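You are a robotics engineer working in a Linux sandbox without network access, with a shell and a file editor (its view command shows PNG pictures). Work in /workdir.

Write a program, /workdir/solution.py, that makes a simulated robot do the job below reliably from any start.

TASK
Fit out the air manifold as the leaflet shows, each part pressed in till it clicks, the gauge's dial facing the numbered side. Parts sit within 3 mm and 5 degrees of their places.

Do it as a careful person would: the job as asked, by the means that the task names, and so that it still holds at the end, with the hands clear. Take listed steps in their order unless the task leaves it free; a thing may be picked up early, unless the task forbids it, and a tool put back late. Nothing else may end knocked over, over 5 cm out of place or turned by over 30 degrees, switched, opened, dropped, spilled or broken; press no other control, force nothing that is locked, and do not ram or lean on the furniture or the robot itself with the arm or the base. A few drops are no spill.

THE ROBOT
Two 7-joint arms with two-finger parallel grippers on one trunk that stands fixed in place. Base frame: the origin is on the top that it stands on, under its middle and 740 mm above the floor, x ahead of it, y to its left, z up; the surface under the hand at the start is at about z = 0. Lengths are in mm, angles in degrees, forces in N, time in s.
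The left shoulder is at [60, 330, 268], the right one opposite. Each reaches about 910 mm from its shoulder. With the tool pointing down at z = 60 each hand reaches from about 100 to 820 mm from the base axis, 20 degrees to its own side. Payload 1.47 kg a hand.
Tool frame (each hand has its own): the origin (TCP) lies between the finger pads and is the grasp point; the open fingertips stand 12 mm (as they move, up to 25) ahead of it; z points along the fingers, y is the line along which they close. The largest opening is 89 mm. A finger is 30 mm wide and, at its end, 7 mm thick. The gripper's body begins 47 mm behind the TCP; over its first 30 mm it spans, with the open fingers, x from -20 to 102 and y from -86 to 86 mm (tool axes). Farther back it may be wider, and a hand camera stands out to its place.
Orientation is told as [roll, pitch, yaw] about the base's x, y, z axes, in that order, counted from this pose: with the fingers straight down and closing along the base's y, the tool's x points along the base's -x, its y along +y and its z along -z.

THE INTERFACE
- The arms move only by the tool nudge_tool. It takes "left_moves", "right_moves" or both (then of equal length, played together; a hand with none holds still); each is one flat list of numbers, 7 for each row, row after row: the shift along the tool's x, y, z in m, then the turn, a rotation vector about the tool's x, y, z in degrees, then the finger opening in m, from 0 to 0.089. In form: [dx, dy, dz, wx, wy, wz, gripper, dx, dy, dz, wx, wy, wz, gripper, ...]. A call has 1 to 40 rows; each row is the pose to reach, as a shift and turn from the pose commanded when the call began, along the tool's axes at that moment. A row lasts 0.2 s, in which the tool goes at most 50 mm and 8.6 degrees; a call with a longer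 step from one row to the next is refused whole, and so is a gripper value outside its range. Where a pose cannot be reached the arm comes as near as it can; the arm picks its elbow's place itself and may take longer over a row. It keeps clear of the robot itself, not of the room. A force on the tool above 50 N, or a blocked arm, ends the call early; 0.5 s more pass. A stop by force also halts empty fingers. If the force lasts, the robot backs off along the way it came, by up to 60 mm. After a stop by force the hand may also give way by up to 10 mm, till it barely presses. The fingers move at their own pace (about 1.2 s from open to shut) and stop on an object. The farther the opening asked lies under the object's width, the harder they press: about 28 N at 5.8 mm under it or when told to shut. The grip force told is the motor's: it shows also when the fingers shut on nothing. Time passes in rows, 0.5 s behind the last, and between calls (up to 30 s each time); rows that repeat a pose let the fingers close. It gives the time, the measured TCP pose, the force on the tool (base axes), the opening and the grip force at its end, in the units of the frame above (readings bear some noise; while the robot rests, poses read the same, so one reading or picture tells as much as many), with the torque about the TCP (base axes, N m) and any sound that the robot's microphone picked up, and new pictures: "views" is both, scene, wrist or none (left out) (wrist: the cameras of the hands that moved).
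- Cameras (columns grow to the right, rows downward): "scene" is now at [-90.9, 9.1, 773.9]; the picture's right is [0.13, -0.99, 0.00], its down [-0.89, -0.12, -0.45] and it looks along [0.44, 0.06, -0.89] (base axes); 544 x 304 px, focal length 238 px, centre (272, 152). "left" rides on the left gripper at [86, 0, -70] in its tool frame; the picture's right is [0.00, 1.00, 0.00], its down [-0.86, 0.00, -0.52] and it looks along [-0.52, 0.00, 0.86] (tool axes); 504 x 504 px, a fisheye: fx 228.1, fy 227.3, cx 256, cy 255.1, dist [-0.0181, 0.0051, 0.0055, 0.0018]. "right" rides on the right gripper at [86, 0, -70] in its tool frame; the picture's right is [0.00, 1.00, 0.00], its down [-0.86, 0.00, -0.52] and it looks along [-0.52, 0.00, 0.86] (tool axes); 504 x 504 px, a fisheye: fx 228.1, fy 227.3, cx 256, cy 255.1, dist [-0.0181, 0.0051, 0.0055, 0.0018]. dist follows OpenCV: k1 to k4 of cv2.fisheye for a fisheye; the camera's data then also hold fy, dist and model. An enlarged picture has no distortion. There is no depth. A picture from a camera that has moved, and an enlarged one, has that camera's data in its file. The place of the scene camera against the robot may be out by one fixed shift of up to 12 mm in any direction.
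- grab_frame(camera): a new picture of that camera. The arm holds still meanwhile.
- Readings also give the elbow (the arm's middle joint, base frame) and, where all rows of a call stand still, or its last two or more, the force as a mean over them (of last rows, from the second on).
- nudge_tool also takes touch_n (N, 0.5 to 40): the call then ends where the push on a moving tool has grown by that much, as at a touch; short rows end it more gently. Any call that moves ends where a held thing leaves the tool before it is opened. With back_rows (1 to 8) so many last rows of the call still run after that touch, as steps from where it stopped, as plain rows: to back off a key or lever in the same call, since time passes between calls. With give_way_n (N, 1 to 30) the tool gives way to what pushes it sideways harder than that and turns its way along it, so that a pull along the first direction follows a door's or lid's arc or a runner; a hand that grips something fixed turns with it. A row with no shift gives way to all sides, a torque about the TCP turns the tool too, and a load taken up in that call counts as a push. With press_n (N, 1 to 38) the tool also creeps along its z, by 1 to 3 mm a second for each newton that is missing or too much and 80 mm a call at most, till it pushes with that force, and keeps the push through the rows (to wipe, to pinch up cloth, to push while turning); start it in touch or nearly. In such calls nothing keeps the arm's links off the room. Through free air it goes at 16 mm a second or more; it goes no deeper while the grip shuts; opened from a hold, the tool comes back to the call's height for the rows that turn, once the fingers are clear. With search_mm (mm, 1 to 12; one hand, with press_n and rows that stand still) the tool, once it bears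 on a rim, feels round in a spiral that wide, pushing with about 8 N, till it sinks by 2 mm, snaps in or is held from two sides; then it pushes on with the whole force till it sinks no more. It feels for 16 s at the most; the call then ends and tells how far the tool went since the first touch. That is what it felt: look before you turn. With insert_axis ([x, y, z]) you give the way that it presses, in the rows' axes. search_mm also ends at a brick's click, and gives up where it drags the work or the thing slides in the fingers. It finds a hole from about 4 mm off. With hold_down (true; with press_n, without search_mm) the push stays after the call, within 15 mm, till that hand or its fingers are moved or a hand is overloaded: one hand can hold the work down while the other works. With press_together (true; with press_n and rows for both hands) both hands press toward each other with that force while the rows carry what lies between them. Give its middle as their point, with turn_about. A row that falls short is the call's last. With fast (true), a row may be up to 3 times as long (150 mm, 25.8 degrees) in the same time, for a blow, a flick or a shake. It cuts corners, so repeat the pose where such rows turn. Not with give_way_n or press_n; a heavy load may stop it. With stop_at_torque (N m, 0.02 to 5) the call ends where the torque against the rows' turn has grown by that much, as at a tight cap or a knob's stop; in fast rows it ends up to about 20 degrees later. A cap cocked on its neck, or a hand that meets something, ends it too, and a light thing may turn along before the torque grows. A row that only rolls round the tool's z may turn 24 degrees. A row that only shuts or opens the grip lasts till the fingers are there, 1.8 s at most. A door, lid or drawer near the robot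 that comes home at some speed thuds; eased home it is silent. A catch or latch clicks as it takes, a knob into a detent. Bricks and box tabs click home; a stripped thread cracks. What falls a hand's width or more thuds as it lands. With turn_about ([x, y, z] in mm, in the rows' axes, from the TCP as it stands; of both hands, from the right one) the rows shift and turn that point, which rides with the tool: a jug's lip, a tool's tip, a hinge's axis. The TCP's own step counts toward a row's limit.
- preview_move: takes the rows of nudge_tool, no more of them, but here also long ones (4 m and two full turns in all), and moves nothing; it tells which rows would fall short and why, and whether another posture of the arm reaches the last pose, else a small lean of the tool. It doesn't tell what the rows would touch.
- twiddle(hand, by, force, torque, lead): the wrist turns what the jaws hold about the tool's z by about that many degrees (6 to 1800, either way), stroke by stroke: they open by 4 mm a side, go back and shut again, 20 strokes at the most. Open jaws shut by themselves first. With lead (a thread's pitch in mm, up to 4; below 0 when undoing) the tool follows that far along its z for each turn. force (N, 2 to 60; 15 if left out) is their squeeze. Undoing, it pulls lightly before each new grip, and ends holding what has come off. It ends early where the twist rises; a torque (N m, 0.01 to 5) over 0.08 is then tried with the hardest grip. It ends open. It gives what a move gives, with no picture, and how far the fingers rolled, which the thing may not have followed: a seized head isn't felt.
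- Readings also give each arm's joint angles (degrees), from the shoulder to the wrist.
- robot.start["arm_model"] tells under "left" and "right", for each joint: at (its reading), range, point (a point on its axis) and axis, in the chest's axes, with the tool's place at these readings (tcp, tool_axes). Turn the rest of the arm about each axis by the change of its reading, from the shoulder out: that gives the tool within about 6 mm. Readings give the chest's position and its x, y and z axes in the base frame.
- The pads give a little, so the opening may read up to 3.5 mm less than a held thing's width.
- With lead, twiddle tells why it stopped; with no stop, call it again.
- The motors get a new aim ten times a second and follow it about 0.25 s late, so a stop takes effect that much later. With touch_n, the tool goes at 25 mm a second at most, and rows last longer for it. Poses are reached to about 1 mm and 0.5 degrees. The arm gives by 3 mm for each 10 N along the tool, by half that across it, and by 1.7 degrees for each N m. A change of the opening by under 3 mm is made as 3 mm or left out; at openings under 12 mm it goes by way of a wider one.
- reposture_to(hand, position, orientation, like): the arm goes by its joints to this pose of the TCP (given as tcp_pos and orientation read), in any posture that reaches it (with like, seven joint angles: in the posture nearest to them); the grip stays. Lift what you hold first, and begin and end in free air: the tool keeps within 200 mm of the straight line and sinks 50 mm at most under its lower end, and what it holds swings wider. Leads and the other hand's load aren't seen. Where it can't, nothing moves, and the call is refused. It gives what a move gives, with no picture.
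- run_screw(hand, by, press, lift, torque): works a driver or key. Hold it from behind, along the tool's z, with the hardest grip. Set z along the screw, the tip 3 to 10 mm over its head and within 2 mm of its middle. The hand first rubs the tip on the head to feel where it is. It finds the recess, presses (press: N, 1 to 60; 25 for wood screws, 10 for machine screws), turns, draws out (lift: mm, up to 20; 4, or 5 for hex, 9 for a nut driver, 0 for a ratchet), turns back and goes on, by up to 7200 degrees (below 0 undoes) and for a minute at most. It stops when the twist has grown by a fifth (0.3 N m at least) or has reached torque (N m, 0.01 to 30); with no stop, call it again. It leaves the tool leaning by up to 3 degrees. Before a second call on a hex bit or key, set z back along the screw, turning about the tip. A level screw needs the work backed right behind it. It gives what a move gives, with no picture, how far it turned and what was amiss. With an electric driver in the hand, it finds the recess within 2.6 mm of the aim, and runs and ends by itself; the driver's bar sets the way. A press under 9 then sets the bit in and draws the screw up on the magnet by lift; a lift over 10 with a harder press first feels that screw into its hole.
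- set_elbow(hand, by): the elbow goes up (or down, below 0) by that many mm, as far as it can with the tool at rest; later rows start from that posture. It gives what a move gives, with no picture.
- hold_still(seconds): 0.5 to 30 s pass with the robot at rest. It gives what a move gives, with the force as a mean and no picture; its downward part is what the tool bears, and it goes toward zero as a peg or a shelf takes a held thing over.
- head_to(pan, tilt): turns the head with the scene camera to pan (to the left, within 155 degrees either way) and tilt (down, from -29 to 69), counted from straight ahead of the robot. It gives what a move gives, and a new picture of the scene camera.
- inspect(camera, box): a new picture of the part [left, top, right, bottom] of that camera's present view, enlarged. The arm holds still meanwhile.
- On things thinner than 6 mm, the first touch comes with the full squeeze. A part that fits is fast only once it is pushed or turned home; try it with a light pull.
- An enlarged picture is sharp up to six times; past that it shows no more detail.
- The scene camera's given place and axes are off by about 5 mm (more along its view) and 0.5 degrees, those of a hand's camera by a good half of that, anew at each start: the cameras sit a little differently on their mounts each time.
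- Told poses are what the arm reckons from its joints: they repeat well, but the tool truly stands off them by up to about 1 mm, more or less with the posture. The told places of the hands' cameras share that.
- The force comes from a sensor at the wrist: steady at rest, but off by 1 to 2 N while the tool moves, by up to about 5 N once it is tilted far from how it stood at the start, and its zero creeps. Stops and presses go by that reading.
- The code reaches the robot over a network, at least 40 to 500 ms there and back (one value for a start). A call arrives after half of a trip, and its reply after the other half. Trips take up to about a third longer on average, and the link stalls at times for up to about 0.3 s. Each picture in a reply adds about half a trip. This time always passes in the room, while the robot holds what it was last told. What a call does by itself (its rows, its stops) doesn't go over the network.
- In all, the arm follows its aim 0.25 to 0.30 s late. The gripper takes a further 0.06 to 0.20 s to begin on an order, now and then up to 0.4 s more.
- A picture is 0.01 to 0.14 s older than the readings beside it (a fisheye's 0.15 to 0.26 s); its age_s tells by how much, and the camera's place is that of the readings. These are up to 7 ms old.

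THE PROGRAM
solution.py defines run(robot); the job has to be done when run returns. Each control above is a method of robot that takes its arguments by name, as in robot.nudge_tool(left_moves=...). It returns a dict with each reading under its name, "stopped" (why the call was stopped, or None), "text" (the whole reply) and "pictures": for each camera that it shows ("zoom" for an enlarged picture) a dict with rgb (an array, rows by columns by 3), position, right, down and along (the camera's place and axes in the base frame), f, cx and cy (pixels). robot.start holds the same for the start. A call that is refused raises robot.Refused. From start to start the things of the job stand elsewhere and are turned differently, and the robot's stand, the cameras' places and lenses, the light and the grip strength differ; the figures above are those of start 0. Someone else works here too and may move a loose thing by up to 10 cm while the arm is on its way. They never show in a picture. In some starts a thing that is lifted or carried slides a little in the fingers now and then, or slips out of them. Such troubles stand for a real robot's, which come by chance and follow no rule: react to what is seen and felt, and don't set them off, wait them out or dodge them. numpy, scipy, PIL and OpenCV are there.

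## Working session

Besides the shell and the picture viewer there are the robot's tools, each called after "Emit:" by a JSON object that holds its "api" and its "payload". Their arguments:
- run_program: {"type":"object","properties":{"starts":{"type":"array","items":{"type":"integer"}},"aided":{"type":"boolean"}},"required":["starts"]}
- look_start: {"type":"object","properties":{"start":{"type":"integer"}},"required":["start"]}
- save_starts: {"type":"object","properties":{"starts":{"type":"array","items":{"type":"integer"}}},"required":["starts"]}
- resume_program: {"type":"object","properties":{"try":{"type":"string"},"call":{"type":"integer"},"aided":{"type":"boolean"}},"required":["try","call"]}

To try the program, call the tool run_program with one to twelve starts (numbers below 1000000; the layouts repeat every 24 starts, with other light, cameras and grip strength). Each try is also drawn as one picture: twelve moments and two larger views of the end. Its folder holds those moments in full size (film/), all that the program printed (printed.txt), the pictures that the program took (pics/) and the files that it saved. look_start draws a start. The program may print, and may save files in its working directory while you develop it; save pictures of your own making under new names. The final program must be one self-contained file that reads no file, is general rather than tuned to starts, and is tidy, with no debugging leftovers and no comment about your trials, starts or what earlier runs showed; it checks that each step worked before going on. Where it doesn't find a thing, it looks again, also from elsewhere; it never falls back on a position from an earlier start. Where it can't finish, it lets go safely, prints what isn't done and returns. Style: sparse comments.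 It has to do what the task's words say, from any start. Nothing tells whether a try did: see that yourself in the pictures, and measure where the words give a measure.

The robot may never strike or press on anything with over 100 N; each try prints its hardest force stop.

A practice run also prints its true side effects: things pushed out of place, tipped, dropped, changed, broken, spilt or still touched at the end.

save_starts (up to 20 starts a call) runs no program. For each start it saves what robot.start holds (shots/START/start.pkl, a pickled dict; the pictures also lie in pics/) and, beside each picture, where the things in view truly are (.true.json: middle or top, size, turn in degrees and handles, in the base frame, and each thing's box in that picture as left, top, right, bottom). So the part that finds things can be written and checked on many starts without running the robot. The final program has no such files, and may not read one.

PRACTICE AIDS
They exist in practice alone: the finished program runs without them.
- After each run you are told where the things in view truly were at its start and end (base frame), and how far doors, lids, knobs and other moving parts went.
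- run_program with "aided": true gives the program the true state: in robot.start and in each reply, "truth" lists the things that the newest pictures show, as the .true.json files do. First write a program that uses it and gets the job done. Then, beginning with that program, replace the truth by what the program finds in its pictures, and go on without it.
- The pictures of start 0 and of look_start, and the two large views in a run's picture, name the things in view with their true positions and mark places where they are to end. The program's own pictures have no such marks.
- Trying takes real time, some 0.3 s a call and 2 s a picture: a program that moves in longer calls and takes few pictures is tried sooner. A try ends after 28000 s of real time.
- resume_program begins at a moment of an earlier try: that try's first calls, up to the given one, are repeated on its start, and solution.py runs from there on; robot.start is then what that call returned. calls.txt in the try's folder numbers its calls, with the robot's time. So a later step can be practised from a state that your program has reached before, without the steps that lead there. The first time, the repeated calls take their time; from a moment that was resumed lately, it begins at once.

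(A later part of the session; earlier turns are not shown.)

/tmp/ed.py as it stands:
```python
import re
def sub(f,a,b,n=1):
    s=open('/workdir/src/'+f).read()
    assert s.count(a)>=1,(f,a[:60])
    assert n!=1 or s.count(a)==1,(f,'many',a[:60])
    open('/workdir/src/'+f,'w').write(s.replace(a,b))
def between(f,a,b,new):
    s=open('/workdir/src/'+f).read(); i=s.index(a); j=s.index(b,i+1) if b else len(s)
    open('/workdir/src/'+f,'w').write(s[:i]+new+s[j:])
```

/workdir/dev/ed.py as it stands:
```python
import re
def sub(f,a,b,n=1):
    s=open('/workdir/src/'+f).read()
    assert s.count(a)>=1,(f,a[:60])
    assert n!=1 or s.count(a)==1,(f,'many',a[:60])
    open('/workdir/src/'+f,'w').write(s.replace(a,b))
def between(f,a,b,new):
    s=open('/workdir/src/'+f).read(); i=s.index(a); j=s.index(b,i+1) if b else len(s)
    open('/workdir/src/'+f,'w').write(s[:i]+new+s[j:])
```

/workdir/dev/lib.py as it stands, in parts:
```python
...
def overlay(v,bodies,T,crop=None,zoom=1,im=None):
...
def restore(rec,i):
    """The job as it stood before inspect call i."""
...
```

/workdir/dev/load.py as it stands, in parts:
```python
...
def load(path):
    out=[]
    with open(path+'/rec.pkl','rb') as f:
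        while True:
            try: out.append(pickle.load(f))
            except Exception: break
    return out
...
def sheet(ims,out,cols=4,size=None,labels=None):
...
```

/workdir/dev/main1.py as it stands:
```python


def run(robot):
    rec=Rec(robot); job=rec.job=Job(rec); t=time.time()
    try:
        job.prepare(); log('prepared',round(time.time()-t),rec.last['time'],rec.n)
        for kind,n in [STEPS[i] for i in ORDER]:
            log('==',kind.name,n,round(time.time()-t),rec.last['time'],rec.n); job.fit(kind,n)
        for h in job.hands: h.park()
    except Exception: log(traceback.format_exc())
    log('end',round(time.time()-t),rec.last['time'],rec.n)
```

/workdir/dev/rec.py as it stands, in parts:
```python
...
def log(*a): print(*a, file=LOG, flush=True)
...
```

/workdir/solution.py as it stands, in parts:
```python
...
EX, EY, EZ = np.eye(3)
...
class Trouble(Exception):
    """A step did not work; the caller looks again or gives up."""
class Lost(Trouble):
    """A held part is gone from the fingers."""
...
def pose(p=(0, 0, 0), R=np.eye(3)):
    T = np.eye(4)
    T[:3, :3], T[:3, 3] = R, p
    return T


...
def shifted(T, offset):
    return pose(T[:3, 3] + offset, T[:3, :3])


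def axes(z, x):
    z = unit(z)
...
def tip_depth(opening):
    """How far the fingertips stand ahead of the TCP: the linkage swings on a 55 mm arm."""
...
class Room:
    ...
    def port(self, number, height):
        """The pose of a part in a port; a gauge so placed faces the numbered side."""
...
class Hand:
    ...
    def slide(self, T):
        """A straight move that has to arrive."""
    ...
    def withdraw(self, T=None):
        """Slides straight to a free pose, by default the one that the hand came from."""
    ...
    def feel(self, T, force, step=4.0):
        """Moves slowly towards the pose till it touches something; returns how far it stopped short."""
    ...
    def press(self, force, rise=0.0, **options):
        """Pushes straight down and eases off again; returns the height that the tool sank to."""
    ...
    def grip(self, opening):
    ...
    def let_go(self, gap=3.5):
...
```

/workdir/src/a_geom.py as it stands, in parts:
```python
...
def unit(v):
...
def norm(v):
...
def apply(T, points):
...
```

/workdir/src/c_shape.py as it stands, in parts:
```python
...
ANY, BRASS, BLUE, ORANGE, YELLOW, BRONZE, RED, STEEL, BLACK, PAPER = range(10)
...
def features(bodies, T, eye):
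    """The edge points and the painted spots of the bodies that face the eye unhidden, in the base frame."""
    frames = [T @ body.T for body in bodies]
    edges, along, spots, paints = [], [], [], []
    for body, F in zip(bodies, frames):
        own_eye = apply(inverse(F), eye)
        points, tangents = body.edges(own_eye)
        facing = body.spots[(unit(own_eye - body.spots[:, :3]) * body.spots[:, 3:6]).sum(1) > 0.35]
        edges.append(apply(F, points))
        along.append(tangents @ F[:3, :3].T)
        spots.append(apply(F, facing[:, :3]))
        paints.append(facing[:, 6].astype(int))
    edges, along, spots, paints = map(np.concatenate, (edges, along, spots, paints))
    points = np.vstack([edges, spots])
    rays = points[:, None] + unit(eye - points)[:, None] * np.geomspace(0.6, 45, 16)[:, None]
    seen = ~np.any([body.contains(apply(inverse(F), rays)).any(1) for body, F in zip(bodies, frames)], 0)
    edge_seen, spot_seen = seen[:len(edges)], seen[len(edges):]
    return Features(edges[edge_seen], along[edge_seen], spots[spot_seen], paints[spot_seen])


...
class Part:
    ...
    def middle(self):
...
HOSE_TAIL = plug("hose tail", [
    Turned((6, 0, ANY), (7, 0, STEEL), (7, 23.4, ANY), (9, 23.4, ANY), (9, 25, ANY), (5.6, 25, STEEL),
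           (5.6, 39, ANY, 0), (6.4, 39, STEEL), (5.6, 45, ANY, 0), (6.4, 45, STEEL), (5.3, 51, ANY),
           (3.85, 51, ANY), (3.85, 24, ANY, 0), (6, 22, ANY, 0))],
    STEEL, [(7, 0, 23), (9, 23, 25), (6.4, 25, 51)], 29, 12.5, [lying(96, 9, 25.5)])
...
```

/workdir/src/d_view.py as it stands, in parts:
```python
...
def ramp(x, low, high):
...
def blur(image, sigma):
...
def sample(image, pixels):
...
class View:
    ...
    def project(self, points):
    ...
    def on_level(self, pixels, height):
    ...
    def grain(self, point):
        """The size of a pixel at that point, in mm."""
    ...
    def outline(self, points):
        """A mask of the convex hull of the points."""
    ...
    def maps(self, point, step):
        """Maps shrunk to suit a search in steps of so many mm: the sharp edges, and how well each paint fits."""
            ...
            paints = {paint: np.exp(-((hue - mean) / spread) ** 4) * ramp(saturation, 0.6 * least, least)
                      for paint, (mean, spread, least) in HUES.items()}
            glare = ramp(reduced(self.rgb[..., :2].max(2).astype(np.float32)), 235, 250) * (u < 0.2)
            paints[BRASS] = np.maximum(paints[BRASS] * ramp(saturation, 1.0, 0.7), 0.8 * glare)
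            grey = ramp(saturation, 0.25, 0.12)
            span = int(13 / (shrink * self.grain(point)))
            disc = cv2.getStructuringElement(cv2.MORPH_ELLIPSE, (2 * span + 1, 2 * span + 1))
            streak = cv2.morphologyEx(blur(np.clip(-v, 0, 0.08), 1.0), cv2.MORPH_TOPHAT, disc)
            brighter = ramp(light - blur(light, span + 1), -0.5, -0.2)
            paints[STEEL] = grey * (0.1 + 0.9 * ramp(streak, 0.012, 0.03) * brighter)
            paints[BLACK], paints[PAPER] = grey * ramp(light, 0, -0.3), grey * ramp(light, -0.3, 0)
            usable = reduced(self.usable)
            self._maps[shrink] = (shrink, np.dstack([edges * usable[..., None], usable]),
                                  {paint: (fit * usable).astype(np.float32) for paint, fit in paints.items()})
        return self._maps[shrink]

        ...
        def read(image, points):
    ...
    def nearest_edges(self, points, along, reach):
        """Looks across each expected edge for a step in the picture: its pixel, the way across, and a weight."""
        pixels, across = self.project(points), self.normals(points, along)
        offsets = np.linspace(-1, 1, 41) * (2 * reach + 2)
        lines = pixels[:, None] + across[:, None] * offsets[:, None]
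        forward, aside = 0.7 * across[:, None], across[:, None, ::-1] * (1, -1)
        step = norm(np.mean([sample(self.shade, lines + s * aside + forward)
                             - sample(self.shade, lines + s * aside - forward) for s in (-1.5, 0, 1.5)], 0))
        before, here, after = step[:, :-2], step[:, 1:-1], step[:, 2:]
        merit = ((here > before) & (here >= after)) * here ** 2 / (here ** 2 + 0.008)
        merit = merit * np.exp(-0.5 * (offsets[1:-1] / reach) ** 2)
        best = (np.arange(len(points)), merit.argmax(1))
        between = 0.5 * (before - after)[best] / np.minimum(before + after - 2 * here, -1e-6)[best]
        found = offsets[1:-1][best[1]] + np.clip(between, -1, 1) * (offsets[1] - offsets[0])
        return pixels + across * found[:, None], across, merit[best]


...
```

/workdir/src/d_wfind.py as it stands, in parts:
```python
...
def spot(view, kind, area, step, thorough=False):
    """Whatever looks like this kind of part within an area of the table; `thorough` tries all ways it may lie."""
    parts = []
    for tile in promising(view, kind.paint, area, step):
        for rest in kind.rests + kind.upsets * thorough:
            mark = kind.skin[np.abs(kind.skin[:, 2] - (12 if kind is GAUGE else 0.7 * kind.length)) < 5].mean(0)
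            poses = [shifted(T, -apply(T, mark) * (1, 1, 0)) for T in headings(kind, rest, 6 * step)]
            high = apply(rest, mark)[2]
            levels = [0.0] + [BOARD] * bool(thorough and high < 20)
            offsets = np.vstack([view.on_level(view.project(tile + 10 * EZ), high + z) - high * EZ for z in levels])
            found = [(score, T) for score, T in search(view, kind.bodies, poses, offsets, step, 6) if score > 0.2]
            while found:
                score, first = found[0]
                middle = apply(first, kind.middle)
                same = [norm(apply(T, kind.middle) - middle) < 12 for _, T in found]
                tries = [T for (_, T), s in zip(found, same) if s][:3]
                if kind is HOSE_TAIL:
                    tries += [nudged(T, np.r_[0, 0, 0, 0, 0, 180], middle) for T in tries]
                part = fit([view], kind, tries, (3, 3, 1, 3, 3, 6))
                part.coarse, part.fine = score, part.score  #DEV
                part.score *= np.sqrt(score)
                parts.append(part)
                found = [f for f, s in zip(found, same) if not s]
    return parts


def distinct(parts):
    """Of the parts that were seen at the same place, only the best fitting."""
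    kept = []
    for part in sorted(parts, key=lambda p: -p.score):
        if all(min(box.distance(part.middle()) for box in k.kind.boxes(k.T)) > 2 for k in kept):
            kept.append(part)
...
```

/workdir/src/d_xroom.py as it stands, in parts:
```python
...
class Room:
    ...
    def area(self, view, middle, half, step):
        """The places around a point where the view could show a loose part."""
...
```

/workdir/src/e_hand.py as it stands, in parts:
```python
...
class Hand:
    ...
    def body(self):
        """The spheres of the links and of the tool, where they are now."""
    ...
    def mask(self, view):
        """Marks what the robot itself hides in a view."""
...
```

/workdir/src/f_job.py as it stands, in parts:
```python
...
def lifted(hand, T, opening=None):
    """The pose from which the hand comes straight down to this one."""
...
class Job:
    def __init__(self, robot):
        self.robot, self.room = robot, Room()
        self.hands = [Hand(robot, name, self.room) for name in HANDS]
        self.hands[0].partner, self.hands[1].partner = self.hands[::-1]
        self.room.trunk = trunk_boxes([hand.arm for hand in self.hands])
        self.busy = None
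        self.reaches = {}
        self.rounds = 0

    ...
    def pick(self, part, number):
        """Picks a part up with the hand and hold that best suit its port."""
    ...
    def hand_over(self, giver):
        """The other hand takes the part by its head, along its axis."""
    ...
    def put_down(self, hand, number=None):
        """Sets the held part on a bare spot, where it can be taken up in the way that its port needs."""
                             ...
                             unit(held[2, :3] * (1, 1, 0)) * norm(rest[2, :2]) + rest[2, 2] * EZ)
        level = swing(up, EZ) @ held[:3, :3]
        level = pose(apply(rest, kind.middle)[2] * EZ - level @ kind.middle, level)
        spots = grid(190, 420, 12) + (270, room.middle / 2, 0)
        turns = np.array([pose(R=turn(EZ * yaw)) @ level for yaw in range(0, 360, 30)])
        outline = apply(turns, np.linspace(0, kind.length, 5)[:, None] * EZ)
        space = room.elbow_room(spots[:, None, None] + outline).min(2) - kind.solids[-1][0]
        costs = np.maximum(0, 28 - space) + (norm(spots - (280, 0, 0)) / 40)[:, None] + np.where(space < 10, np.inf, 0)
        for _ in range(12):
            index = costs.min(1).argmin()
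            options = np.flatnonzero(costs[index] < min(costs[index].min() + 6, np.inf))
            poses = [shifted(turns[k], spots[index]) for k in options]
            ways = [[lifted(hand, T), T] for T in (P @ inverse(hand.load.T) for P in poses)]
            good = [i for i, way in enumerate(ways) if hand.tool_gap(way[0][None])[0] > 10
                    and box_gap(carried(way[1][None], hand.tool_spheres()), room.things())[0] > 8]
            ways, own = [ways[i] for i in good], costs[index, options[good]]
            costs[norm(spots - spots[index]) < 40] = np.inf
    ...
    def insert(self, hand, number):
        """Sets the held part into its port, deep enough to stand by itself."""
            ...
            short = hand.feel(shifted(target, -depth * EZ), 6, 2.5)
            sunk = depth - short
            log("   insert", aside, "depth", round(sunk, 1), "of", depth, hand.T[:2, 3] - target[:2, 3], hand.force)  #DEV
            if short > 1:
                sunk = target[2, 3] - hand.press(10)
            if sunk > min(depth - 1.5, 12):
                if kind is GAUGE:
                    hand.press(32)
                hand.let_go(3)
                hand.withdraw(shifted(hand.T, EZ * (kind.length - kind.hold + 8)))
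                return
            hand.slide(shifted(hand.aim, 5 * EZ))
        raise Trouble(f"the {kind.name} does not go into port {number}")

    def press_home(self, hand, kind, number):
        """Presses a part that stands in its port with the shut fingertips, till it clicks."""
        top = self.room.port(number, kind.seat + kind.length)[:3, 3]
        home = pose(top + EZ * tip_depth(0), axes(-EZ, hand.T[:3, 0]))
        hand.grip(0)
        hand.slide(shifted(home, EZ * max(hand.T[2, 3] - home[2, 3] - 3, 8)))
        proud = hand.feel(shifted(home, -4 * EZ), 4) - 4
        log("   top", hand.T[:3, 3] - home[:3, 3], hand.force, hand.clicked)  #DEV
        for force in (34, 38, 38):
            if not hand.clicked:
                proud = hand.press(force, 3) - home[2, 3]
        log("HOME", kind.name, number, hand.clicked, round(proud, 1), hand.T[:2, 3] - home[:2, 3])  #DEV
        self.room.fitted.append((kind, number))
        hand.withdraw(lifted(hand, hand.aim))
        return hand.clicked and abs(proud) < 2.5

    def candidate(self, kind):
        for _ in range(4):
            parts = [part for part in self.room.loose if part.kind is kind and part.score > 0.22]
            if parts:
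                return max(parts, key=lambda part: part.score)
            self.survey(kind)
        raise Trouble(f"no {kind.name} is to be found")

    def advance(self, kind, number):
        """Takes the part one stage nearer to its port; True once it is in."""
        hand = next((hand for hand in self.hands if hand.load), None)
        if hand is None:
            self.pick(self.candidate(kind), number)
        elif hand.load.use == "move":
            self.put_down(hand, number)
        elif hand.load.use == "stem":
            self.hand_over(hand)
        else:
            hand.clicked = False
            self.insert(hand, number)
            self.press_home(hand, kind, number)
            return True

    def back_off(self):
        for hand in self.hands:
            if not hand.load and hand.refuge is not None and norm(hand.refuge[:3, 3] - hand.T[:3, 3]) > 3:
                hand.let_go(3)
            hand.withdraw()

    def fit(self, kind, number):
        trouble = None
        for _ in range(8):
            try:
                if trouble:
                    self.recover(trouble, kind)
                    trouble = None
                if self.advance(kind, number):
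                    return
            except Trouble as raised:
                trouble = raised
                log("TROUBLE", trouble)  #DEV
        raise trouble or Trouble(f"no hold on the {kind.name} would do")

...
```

View /tmp/a.png

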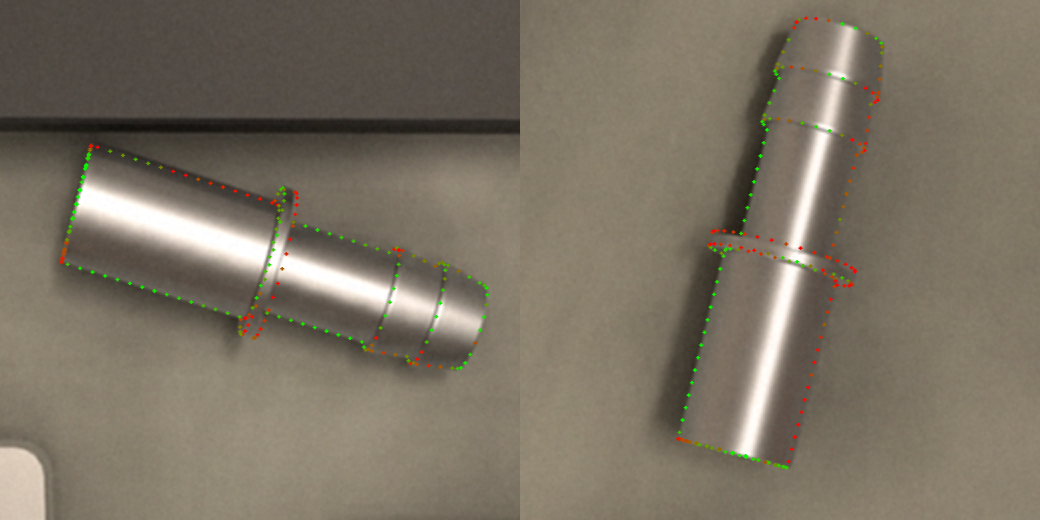

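```bash
cd /workdir && cat dev/tune.py; sed -n 1,57p dev/survey2.py | head -70
```

```text
exec(open('/workdir/dev/lib.py').read())
def toolT(r,h): return pose(r[h+'_tcp_pos'],Rotation.from_euler('xyz',r[h+'_orientation'],degrees=True).as_matrix()@DOWN)
def lying(tilt,z,mid,roll=0): return pose((0,0,z))@pose(R=turn(EY*tilt)@turn(EZ*roll))@pose((0,0,-mid))
M={'large':(cartridge(14.1),pose(),0),'small':(cartridge(11.85),pose(),0),'blue ':(collet(11.7,BLUE),pose(),0),'orang':(collet(9.6,ORANGE),pose(),0),
'push-':(HOSE_TAIL,lying(96,9,25.5),1),'yello':(STOPPER,lying(83,9.6,21),1),'sinte':(SILENCER,lying(90,8,24.5),1),'black':(GAUGE,lying(90,10,37,-90),1)}
cal=pickle.load(open('/tmp/cal.pkl','rb')); D={k:[] for k in M}
for run in ['runs/014_start0']+[f'runs/015_start{i}' for i in (1,2,3,5,6,8)]:
  st={}
  for n,k,r,tag in load(run):
    if isinstance(r,dict): st.update(r)
    if n=='inspect' and tag[5:10] in M:
        key=tag[5:10]; h=k['camera']; Tt=toolT(st,h); v=View(dec(r)['pictures']['zoom'],Tt@cal[run,h]@inverse(Tt)); B,T0,yaws=M[key]
        X=np.array(eval('['+tag.split('[')[1].split(']')[0]+']'))
        if X[2]>20: continue
        X[2]=0
        c=search(v,B,[pose(X,turn(EZ*y))@T0 for y in (range(0,360,10) if yaws else [0])],grid(8,8,1.2),1.2,5)
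        fr=np.diag([3,3,.3,1,1,6.])
        R=[refine([v],B,T,fr) for s,T in c]; i=int(np.argmax([q for T,q in R])); T,q=R[i]
        D[key].append([v,T,q,c[0][0],i,(apply(T,apply(inverse(T0),[0,0,0]))-X)[:2]])
out=[]
for key,L in D.items():
    B=M[key][0]
    print(key,'coarse',np.array([l[3] for l in L]),'\n  fine',np.array([l[2] for l in L]),[l[4] for l in L],'err',np.array([norm(l[5]) for l in L]).round(1),'tilt',np.median([angle(l[1][:3,2],EZ) for l in L]).round(1))
    for body in B:
      rh=np.c_[norm(body.rims[0][:,:2]),body.rims[0][:,2]].round(2); txt=[]
      for r,h in sorted(set(map(tuple,rh)),key=lambda a:a[::-1]):
        A=[];b=[];tot=0;w=0
        for v,T,q,*_ in L:
            F=T@body.T; f=features(B,T,v.eye); loc=apply(inverse(F),f.edges); m=(np.abs(norm(loc[:,:2])-r)<.01)&(np.abs(loc[:,2]-h)<.01)
            if not m.any(): continue
            e=f.edges[m]; g=v.grain(e[0]); px,ac,me=v.nearest_edges(e,f.along[m],0.35/g); u=v.project(e); rad=unit(loc[m]*(1,1,0))@F[:3,:3].T
            A.append(np.c_[((v.project(e+rad)-u)*ac).sum(1),((v.project(e+F[:3,2])-u)*ac).sum(1)]*(me*g)[:,None]); b.append(((px-u)*ac).sum(1)*me*g); tot+=m.sum(); w+=me.sum()
        if A:
            A=np.vstack(A);b=np.concatenate(b); x=np.linalg.solve(A.T@A+0.5*np.eye(2),A.T@b); txt.append(f'({r},{h})>({r+x[0]:.2f},{h+x[1]:.2f}) m{w/tot:.2f}')
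      print('   ','; '.join(txt))
    out+= [overlay(l[0],B,l[1],170,1) for l in sorted(L,key=lambda l:l[2])[:3]]
sheet(out,'/tmp/a.png',6,0.85)

class Room:
    fixed=[]
    def boxes(s): return list(s.fixed)
def viewpoints(point,dist,Rs):
    return np.array([pose(point-R@(CAMERA[:3,3]+dist*EZ),R) for R in Rs])
def visit(hands,ways,costs,point,prefer=None):
    ways=np.array(ways);costs=np.array(costs,float)
    for h in sorted(hands,key=lambda h:norm(h.arm.shoulder[:2]-point[:2])-(100 if h is prefer else 0)):
        try:
            h.partner.park()
            ok=h.tool_gap(ways[:,0])>15
            if ok.any(): return h,ways[ok][h.go(ways[ok],costs[ok])]
        except Trouble as e: log(h.name,e)
    log('FAILED',point); return None,None
def run(robot):
    rec=Rec(robot); room=Room(); hands=[Hand(rec,n,room) for n in HANDS]
    hands[0].partner,hands[1].partner=hands[1],hands[0]
    trunk=trunk_boxes({h.name:h.arm for h in hands})
    base=trunk+[slab(pose((600,0,0)),600,1500,0,110),slab(pose((1000,0,0)),470,1500,0,215),slab(pose((1200,0,0)),500,1500,0,2000)]
    def walls(by): return [slab(pose((0,min(-520,by-600)-500,0)),2000,500,0,2000),slab(pose((0,max(520,by+600)+500,0)),2000,500,0,2000)]
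    room.fixed=base+walls(0)
    rec.head_to(pan=0,tilt=62)
    t=time.time()
    for h in hands: h.park()
    log('parked',time.time()-t,rec.last['time'],hands[0].q,hands[1].q)
    rec.tag='scene'; rec.grab_frame(camera='scene')
    block=np.array([x for x in robot.start['truth'] if 'block' in x['name']][0]['centre']); by=block[1]
    room.fixed=base+walls(by)
    top=np.array([block[0],by,38.])
    for h in hands:
        side=np.cross(EZ,unit((h.arm.shoulder-top)*(1,1,0)))
        ways=[];costs=[]
        for lean in (0,20,35):
            for yaw in range(0,360,45):
                ways.append([pose(top-200*turn(side*lean)@-EZ,turn(side*lean)@tool_down(yaw+d)) for d in range(0,181,30)]); costs.append(lean/10)
        _,way=visit([h],ways,costs,top)
        if way is None: continue
        for T in way[::3]:
            h.move(T); rec.tag='calib'; h.look(top+115*heading(np.arange(0,360,30.)))
    log('calib',time.time()-t,rec.last['time'])
    last=None
    for dy in (-280,0,280):
        p=np.array([440,by+dy,0.]); Y=(135,225,150,210,45,-45)
        V=viewpoints(p,480,[turn(EY*-14)@tool_down(y) for y in Y])
        last,way=visit(hands,[[T,T@pose((0,60,0))] for T in V],[0,0,1,1,5,5],p,last)
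        if way is None: continue
        for T in way:
            last.move(T); rec.tag='relief'; last.look_ahead(38)
    log('relief',time.time()-t,rec.last['time'])
    for x,dy in ((400,250),(150,250),(150,0),(400,0),(400,-250),(150,-250)):
        p=np.array([x,by+dy,0.]); Rs=[(tool_down(y,tl),abs(tl)/6) for y in range(0,360,30) for tl in (0,15,-15)]
        V=viewpoints(p,360,[R for R,c in Rs])
        last,way=visit(hands,V[:,None],[c for R,c in Rs],p,last)
        if way is None: continue
        rec.tag='survey'; last.look_ahead(29)
    log('survey',time.time()-t,rec.last['time'])
```

```bash
cd /workdir && cat > dev/tails.py <<'E'
exec(open('/workdir/dev/lib.py').read())
import time
def truth(run):
    st=run.split('start')[1]; rec=load(f'runs/016_start{int(st)%24}')
    return pickle.load(open(f'/workdir/dev/truth{int(st)%24}.pkl','rb'))
for run,true in (('018_start0',[(259,-49),(443,-18)]),('018_start8',[(143,-240),(266,-218)]),('017_start0',[])):
    rec=load('runs/'+run)
    I=[i for i in range(len(rec)) if rec[i][0]=='inspect' and rec[i][3]]
    if not I: continue
    I=I[18:24]; t=time.time(); T=[];F=[]
    for i in I:
        job,hand,v=restore(rec,i); hand.mask(v); pl=v.on_level(np.array([252.,252]),0)
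        ps=distinct(spot(v,HOSE_TAIL,job.room.area(v,pl,210,2.0),2.0))
        for p in ps: (T if min(norm(p.middle()[:2]-t_) for t_ in true)<9 and p.T[2,2]<0.5 else F).append(p)
    f=lambda L:[(*p.middle()[:2].round().tolist(),round(p.coarse,2),round(p.fine,2),round(float(p.score),2),'up'*int(p.T[2,2]>.5)) for p in sorted(L,key=lambda p:-p.score)[:4]]
    print(run,round(time.time()-t),'T',f(T),'\n   F',f(F))
E
python3 dev/tails.py; sed -i 's/here \*\* 2 + 0.008/here ** 2 + 0.003/' src/d_view.py; python3 dev/tails.py
```

```text
018_start0 13 T [(261.0, -49.0, 0.44, 0.65, 0.43, ''), (259.0, -48.0, 0.4, 0.67, 0.42, ''), (444.0, -18.0, 0.38, 0.62, 0.38, ''), (261.0, -48.0, 0.37, 0.5, 0.3, '')] 
   F [(439.0, 1.0, 0.44, 0.47, 0.31, 'up'), (290.0, 468.0, 0.4, 0.49, 0.31, ''), (235.0, 6.0, 0.31, 0.53, 0.3, ''), (224.0, -164.0, 0.32, 0.5, 0.28, 'up')]
018_start8 7 T [(267.0, -218.0, 0.4, 0.62, 0.39, ''), (266.0, -216.0, 0.39, 0.47, 0.29, ''), (144.0, -240.0, 0.31, 0.48, 0.27, '')] 
   F [(287.0, -211.0, 0.42, 0.46, 0.3, 'up'), (273.0, 473.0, 0.31, 0.48, 0.27, ''), (286.0, 471.0, 0.38, 0.41, 0.25, ''), (278.0, 463.0, 0.26, 0.48, 0.24, '')]
018_start0 12 T [(260.0, -48.0, 0.4, 0.73, 0.46, ''), (261.0, -49.0, 0.44, 0.67, 0.44, ''), (444.0, -18.0, 0.38, 0.7, 0.43, ''), (262.0, -47.0, 0.37, 0.55, 0.33, '')] 
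   F [(439.0, 1.0, 0.44, 0.53, 0.35, 'up'), (290.0, 468.0, 0.4, 0.52, 0.33, ''), (235.0, 6.0, 0.31, 0.58, 0.33, ''), (224.0, -164.0, 0.32, 0.56, 0.31, 'up')]
018_start8 7 T [(267.0, -218.0, 0.4, 0.65, 0.41, ''), (267.0, -220.0, 0.39, 0.55, 0.34, ''), (144.0, -239.0, 0.31, 0.6, 0.33, '')] 
   F [(287.0, -211.0, 0.42, 0.54, 0.35, 'up'), (273.0, 473.0, 0.31, 0.5, 0.28, ''), (291.0, 470.0, 0.38, 0.43, 0.26, ''), (275.0, 469.0, 0.26, 0.5, 0.26, '')]
```

```bash
cd /workdir && cat > /tmp/t.py <<'E'
exec(open('/workdir/dev/lib.py').read())
ims=[]
for run,true in (('018_start0',[(259,-49),(443,-18)]),('018_start8',[(143,-240),(266,-218)])):
    rec=load('runs/'+run)
    I=[i for i in range(len(rec)) if rec[i][0]=='inspect' and rec[i][3]][18:24]
    for t in true:
        P=np.array([*t,9.]); vs=[restore(rec,i)[2] for i in I]; v=min(vs,key=lambda v:norm(v.project(P)-252))
        sh,e,p=v.maps(P,2.0); c=v.project(P); print(sh,v.grain(P))
        crop=lambda im:cv2.resize(cv2.getRectSubPix(im.astype(np.float32),(110,110),tuple(c)),None,fx=2.4,fy=2.4,interpolation=cv2.INTER_CUBIC).clip(0,255)
        up=lambda m:cv2.resize(m,(504,504))
        ims+=[crop(v.rgb),crop(up(p[STEEL]*255)),crop(np.clip(128-(blur(v.chroma,1)-v.tint)[...,1]*1500,0,255)),crop(np.clip(128+(blur(v.chroma,1)-v.tint)[...,0]*1500,0,255))]
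sheet(ims,'/tmp/a.png',4)
E
python3 /tmp/t.py
```

```text
2 0.7482715004661906
2 0.819785169785613
2 0.8169103227017938
2 0.8313556780559925
```

View /tmp/a.png

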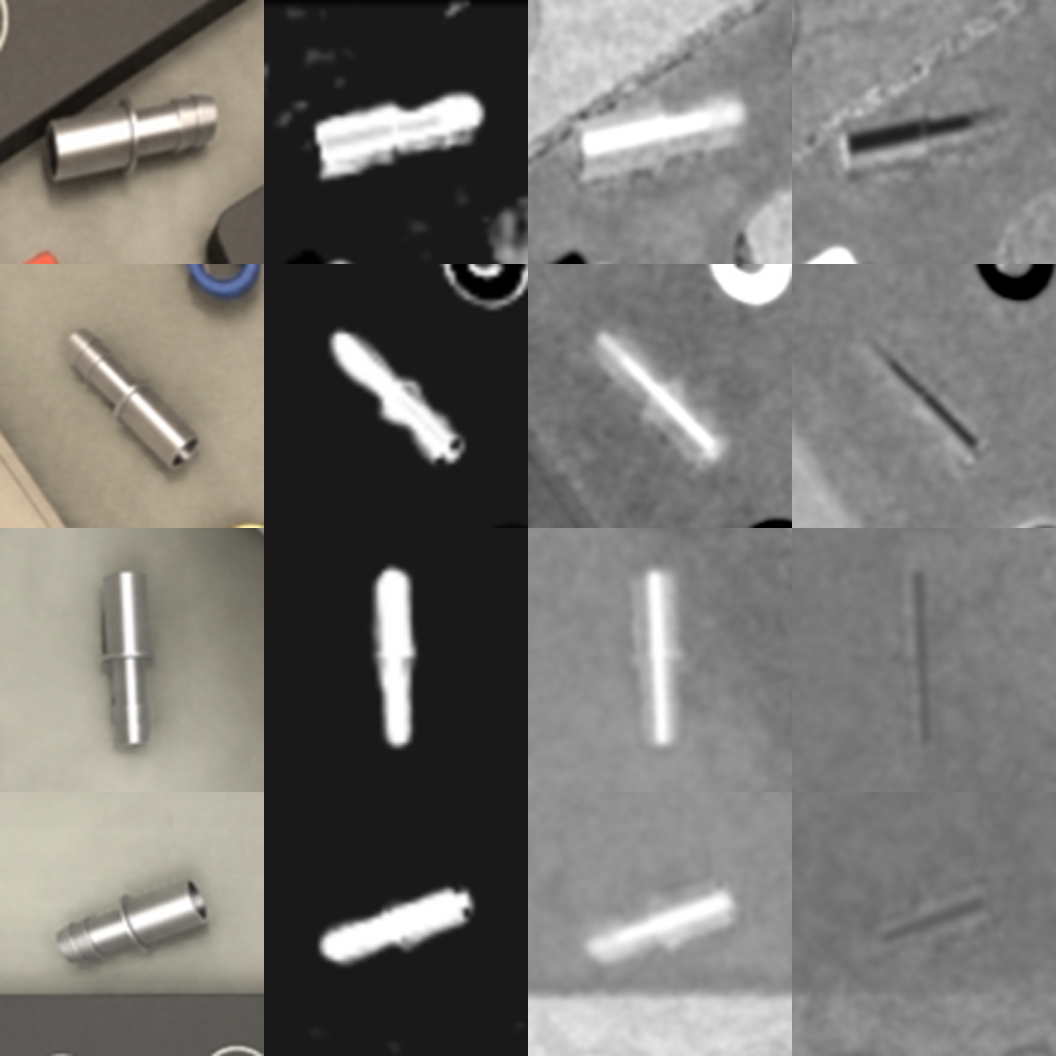

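```bash
cd /workdir && cat > /tmp/t.py <<'E'
exec(open('/workdir/dev/ed.py').read())
sub('c_shape.py','''        facing = body.spots[(unit(own_eye - body.spots[:, :3]) * body.spots[:, 3:6]).sum(1) > 0.35]
''','''        squarely = (unit(own_eye - body.spots[:, :3]) * body.spots[:, 3:6]).sum(1)
        facing = body.spots[squarely > np.where(body.spots[:, 6] == STEEL, 0.8 * squarely.max(), 0.35)]
''')
sub('d_view.py','grey * (0.1 + 0.9 * ramp(streak, 0.012, 0.03) * brighter)','grey * ramp(streak, 0.012, 0.035) * brighter')
sub('d_wfind.py','''                found = [f for f, s in zip(found, same) if not s]
    return parts
''','''                found = [f for f, s in zip(found, same) if not s]
    kept, taken = [], np.zeros(view.usable.shape, np.float32)
    for part in sorted(parts, key=lambda p: -p.score):
        skin = apply(part.T, kind.skin)
        if sample(taken, view.project(skin)[None]).mean() < 0.3:
            kept.append(part)
            taken[view.outline(skin)] = 1
    return kept
''')
E
python3 /tmp/t.py; cat >> dev/tails.py <<'E'
    for p in sorted(F,key=lambda p:-p.score)[:4]: ims.append(overlay(p.v,HOSE_TAIL.bodies,p.T,55,2.2))
sheet(ims,'/tmp/a.png',4)
E
sed -i 's/^import time/import time; ims=[]/; s/^        for p in ps: (T if/        for p in ps: p.v=v; (T if/' dev/tails.py; python3 dev/tails.py
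```

```text
018_start0 8 T [(260.0, -48.0, 0.51, 0.73, 0.52, ''), (444.0, -18.0, 0.48, 0.7, 0.48, ''), (257.0, -52.0, 0.41, 0.6, 0.39, ''), (260.0, -48.0, 0.44, 0.56, 0.37, '')] 
   F [(287.0, 468.0, 0.46, 0.5, 0.34, ''), (245.0, 8.0, 0.32, 0.57, 0.32, ''), (225.0, -7.0, 0.37, 0.44, 0.27, ''), (214.0, 453.0, 0.35, 0.44, 0.26, '')]
018_start8 5 T [(266.0, -219.0, 0.47, 0.64, 0.44, ''), (266.0, -216.0, 0.51, 0.54, 0.38, ''), (146.0, -240.0, 0.4, 0.52, 0.33, '')] 
   F [(296.0, 469.0, 0.41, 0.5, 0.32, ''), (275.0, 470.0, 0.27, 0.53, 0.28, ''), (215.0, 454.0, 0.4, 0.43, 0.27, ''), (388.0, 469.0, 0.21, 0.55, 0.25, '')]
```

View /tmp/a.png

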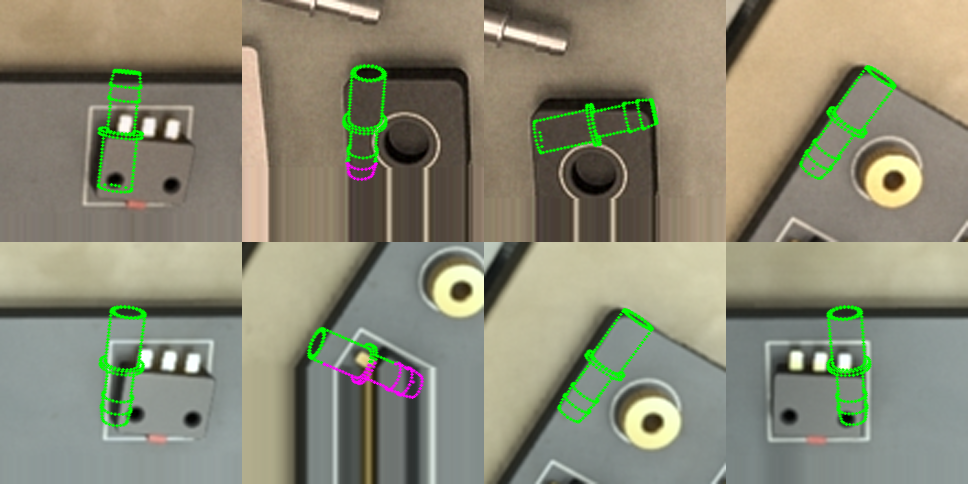

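```bash
cd /workdir && cat > /tmp/t.py <<'E'
exec(open('/workdir/dev/ed.py').read())
sub('d_view.py','''            brighter = ramp(light - blur(light, span + 1), -0.5, -0.2)
''','''            brighter = ramp(cv2.dilate(light, np.ones((span // 4 * 2 + 1,) * 2)) - blur(light, span + 1), -0.05, 0.12)
''')
E
python3 /tmp/t.py; python3 dev/tails.py
```

```text
018_start0 4 T [(260.0, -48.0, 0.51, 0.73, 0.52, ''), (444.0, -18.0, 0.47, 0.7, 0.48, ''), (257.0, -52.0, 0.44, 0.6, 0.4, ''), (261.0, -52.0, 0.45, 0.5, 0.33, '')] 
   F [(287.0, 468.0, 0.46, 0.5, 0.34, ''), (390.0, 469.0, 0.24, 0.49, 0.24, ''), (359.0, -1.0, 0.24, 0.49, 0.24, ''), (214.0, 453.0, 0.25, 0.45, 0.23, '')]
018_start8 4 T [(266.0, -219.0, 0.48, 0.64, 0.44, ''), (144.0, -239.0, 0.4, 0.6, 0.38, ''), (266.0, -216.0, 0.47, 0.54, 0.37, '')] 
   F [(296.0, 469.0, 0.41, 0.5, 0.32, ''), (275.0, 470.0, 0.29, 0.53, 0.29, ''), (285.0, 449.0, 0.3, 0.45, 0.24, ''), (215.0, 454.0, 0.28, 0.43, 0.23, '')]
```

View /tmp/a.png

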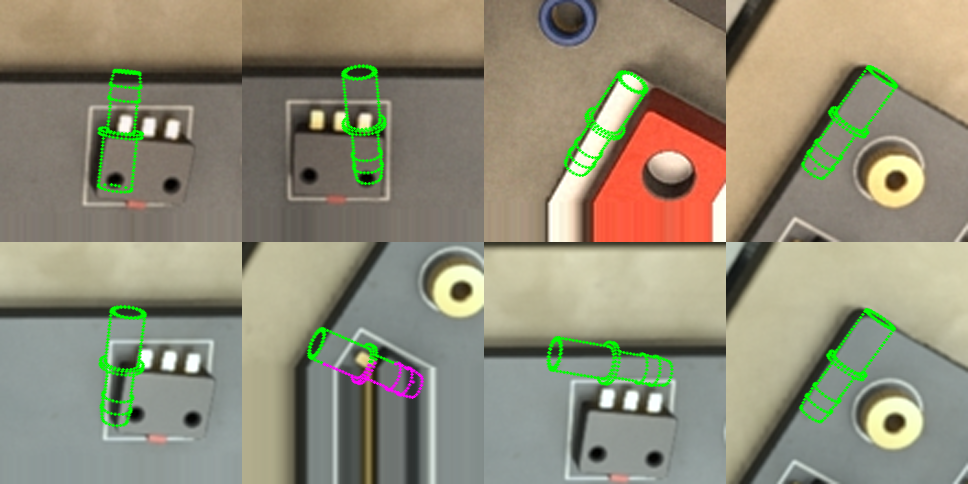

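```bash
cd /workdir && cat > /tmp/t.py <<'E'
exec(open('/workdir/dev/ed.py').read())
sub('f_job.py','''        self.busy = None
''','''        self.busy = None
        self.placed = False  # whether the present part stands in its port, yet to be pressed
''')
sub('f_job.py','''                hand.let_go(3)
                hand.withdraw(shifted(hand.T, EZ * (kind.length - kind.hold + 8)))
                return
''','''                self.placed = True
                hand.let_go(3)
                return hand.slide(shifted(hand.T, EZ * (kind.length - kind.hold + 8)))
''')
between('f_job.py','    def press_home(self','    def candidate(','''    def press_home(self, hand, kind, number):
        """Presses a part that stands in its port with the shut fingertips, till it clicks."""
        top = self.room.port(number, kind.seat + kind.length)[:3, 3]
        home = pose(top + EZ * tip_depth(0), axes(-EZ, hand.T[:3, 0]))
        hand.grip(0)
        hand.slide(shifted(home, EZ * np.clip(hand.T[2, 3] - home[2, 3] - 3, 8, 18)))
        proud = hand.feel(shifted(home, -4 * EZ), 4) - 4
        log("   top", hand.T[:3, 3] - home[:3, 3], hand.force, hand.clicked)  #DEV
        if proud < -3:
            self.placed = False
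            raise Lost(f"the {kind.name} is not in port {number}", top)
        for force in (34, 38, 38):
            if not hand.clicked:
                proud = hand.press(force, 3) - home[2, 3]
        log("HOME", kind.name, number, hand.clicked, round(proud, 1), hand.T[:2, 3] - home[:2, 3])  #DEV
        if not hand.clicked or proud > 2.5:
            raise Trouble(f"the {kind.name} has not clicked into port {number}")
        self.placed = False
        self.room.fitted.append((kind, number))
        hand.withdraw(lifted(hand, hand.aim))

''')
between('f_job.py','    def advance(self','    def back_off(','''    def advance(self, kind, number):
        """Takes the part one stage nearer to its port."""
        hand = next((hand for hand in self.hands if hand.load), None)
        if self.placed:
            self.press_home(self.busy, kind, number)
        elif hand is None:
            self.pick(self.candidate(kind), number)
        elif hand.load.use == "move":
            self.put_down(hand, number)
        elif hand.load.use == "stem":
            self.hand_over(hand)
        else:
            hand.clicked = False
            self.insert(hand, number)

''')
sub('f_job.py','''                if self.advance(kind, number):
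                    return
''','''                if (kind, number) in self.room.fitted:
                    return
                self.advance(kind, number)
''')
sub('f_job.py','for _ in range(8):','for _ in range(12):')
E
python3 /tmp/t.py; cat > dev/mk.sh <<'E'
#!/bin/bash
cd /workdir; (cat src/*.py dev/rec.py dev/main1.py; echo "ORDER=${1:-list(range(15))}") > solution.py; python3 -c "import ast;ast.parse(open('solution.py').read())"
E
chmod +x dev/mk.sh; dev/mk.sh "[0,5,10,2,7,14]"
```

```text
(no output)
```

Emit:
{"api": "run_program", "payload": {"starts": [0,8]}}

```text
start 0: the program ran to its end; ended at 814 s after 339 calls; force stops 0; side effects: none; picture: runs/019_start0/film.png
truly, at the start (base frame, mm): red manifold block middle [325.0, 78.0, 19.0], turned -90.0 degrees; large brass cartridge middle [62.0, 116.0, 12.0], turned 179.0 degrees; blue release collet middle [103.0, -56.0, 9.0], turned -129.0 degrees; large brass cartridge middle [435.0, 51.0, 12.0], turned 80.0 degrees; blue release collet middle [249.0, -248.0, 9.0], turned 31.0 degrees; small brass cartridge middle [186.0, 288.0, 12.0], turned 177.0 degrees; orange release collet middle [120.0, 207.0, 9.0], turned -18.0 degrees; large brass cartridge middle [538.0, 312.0, 12.0], turned -25.0 degrees; blue release collet middle [393.0, -37.0, 9.0], turned 138.0 degrees; small brass cartridge middle [430.0, 101.0, 12.0], turned -32.0 degrees; orange release collet middle [167.0, 86.0, 9.0], turned 77.0 degrees; push-in hose tail middle [259.0, -49.0, 9.0], turned -134.0 degrees; push-in hose tail middle [443.0, -18.0, 9.0], turned -12.0 degrees; yellow blanking stopper middle [409.0, -147.0, 10.0], turned -91.0 degrees; sintered bronze silencer middle [230.0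, 360.0, 8.0], turned -82.0 degrees; black pressure gauge middle [382.0, -221.0, 10.0], turned -51.0 degrees
truly, at the end (base frame, mm): red manifold block middle [325.0, 78.0, 19.0], turned -90.0 degrees; large brass cartridge middle [62.0, 116.0, 12.0], turned 179.0 degrees; blue release collet middle [103.0, -56.0, 9.0], turned -129.0 degrees; large brass cartridge middle [435.0, 51.0, 12.0], turned 80.0 degrees; blue release collet middle [249.0, -248.0, 9.0], turned 31.0 degrees; small brass cartridge middle [186.0, 288.0, 12.0], turned 177.0 degrees; orange release collet middle [120.0, 207.0, 9.0], turned -18.0 degrees; large brass cartridge middle [325.0, 155.0, 36.0], turned 7.0 degrees; blue release collet middle [325.0, 155.0, 47.0], turned 142.0 degrees; small brass cartridge middle [325.0, 75.0, 36.0], turned -77.0 degrees; orange release collet middle [325.0, 75.0, 47.0], turned 19.0 degrees; push-in hose tail middle [325.0, 155.0, 58.0], turned -11.0 degrees; push-in hose tail middle [443.0, -18.0, 9.0], turned -12.0 degrees; yellow blanking stopper middle [409.0, -147.0, 10.0], turned -91.0 degrees; sintered bronze silencer middle [230.0, 360.0, 8.0], turned -82.0 degrees; black pressure gauge middle [472.0, 107.0, 16.0], turned -12.0 degrees

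start 8: the program ran to its end; ended at 569 s after 279 calls; force stops 0; side effects: none; picture: runs/019_start8/film.png
truly, at the start (base frame, mm): red manifold block middle [316.0, 81.0, 19.0], turned -91.0 degrees; large brass cartridge middle [162.0, 8.0, 12.0], turned -18.0 degrees; blue release collet middle [124.0, -69.0, 9.0], turned 161.0 degrees; large brass cartridge middle [86.0, 162.0, 12.0], turned -127.0 degrees; blue release collet middle [152.0, 184.0, 9.0], turned 108.0 degrees; small brass cartridge middle [436.0, 286.0, 12.0], turned 16.0 degrees; orange release collet middle [117.0, 73.0, 9.0], turned 107.0 degrees; large brass cartridge middle [414.0, 27.0, 12.0], turned -153.0 degrees; blue release collet middle [425.0, -48.0, 9.0], turned 115.0 degrees; small brass cartridge middle [155.0, 124.0, 12.0], turned -168.0 degrees; orange release collet middle [435.0, -151.0, 9.0], turned -79.0 degrees; push-in hose tail middle [143.0, -240.0, 9.0], turned 156.0 degrees; push-in hose tail middle [266.0, -218.0, 9.0], turned 79.0 degrees; yellow blanking stopper middle [411.0, 141.0, 10.0], turned -121.0 degrees; sintered bronze silencer middle [148.0, 252.0, 8.0], turned 18.0 degrees; black pressure gauge middle [166.0, -102.0, 10.0], turned 161.0 degrees
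truly, at the end (base frame, mm): red manifold block middle [314.0, 79.0, 19.0], turned -92.0 degrees; large brass cartridge middle [162.0, 8.0, 12.0], turned -18.0 degrees; blue release collet middle [124.0, -69.0, 9.0], turned 161.0 degrees; large brass cartridge middle [86.0, 162.0, 12.0], turned -127.0 degrees; blue release collet middle [152.0, 184.0, 9.0], turned 108.0 degrees; small brass cartridge middle [314.0, 77.0, 36.0], turned -15.0 degrees; orange release collet middle [117.0, 73.0, 9.0], turned 107.0 degrees; large brass cartridge middle [316.0, 157.0, 36.0], turned -21.0 degrees; blue release collet middle [316.0, 157.0, 47.0], turned 33.0 degrees; small brass cartridge middle [155.0, 124.0, 12.0], turned -168.0 degrees; orange release collet middle [314.0, 77.0, 47.0], turned 18.0 degrees; push-in hose tail middle [143.0, -240.0, 9.0], turned 156.0 degrees; push-in hose tail middle [316.0, 157.0, 58.0], turned 166.0 degrees; yellow blanking stopper middle [411.0, 141.0, 10.0], turned -121.0 degrees; sintered bronze silencer middle [148.0, 252.0, 8.0], turned 18.0 degrees; black pressure gauge middle [314.0, 77.0, 69.0], turned -91.0 degrees
```

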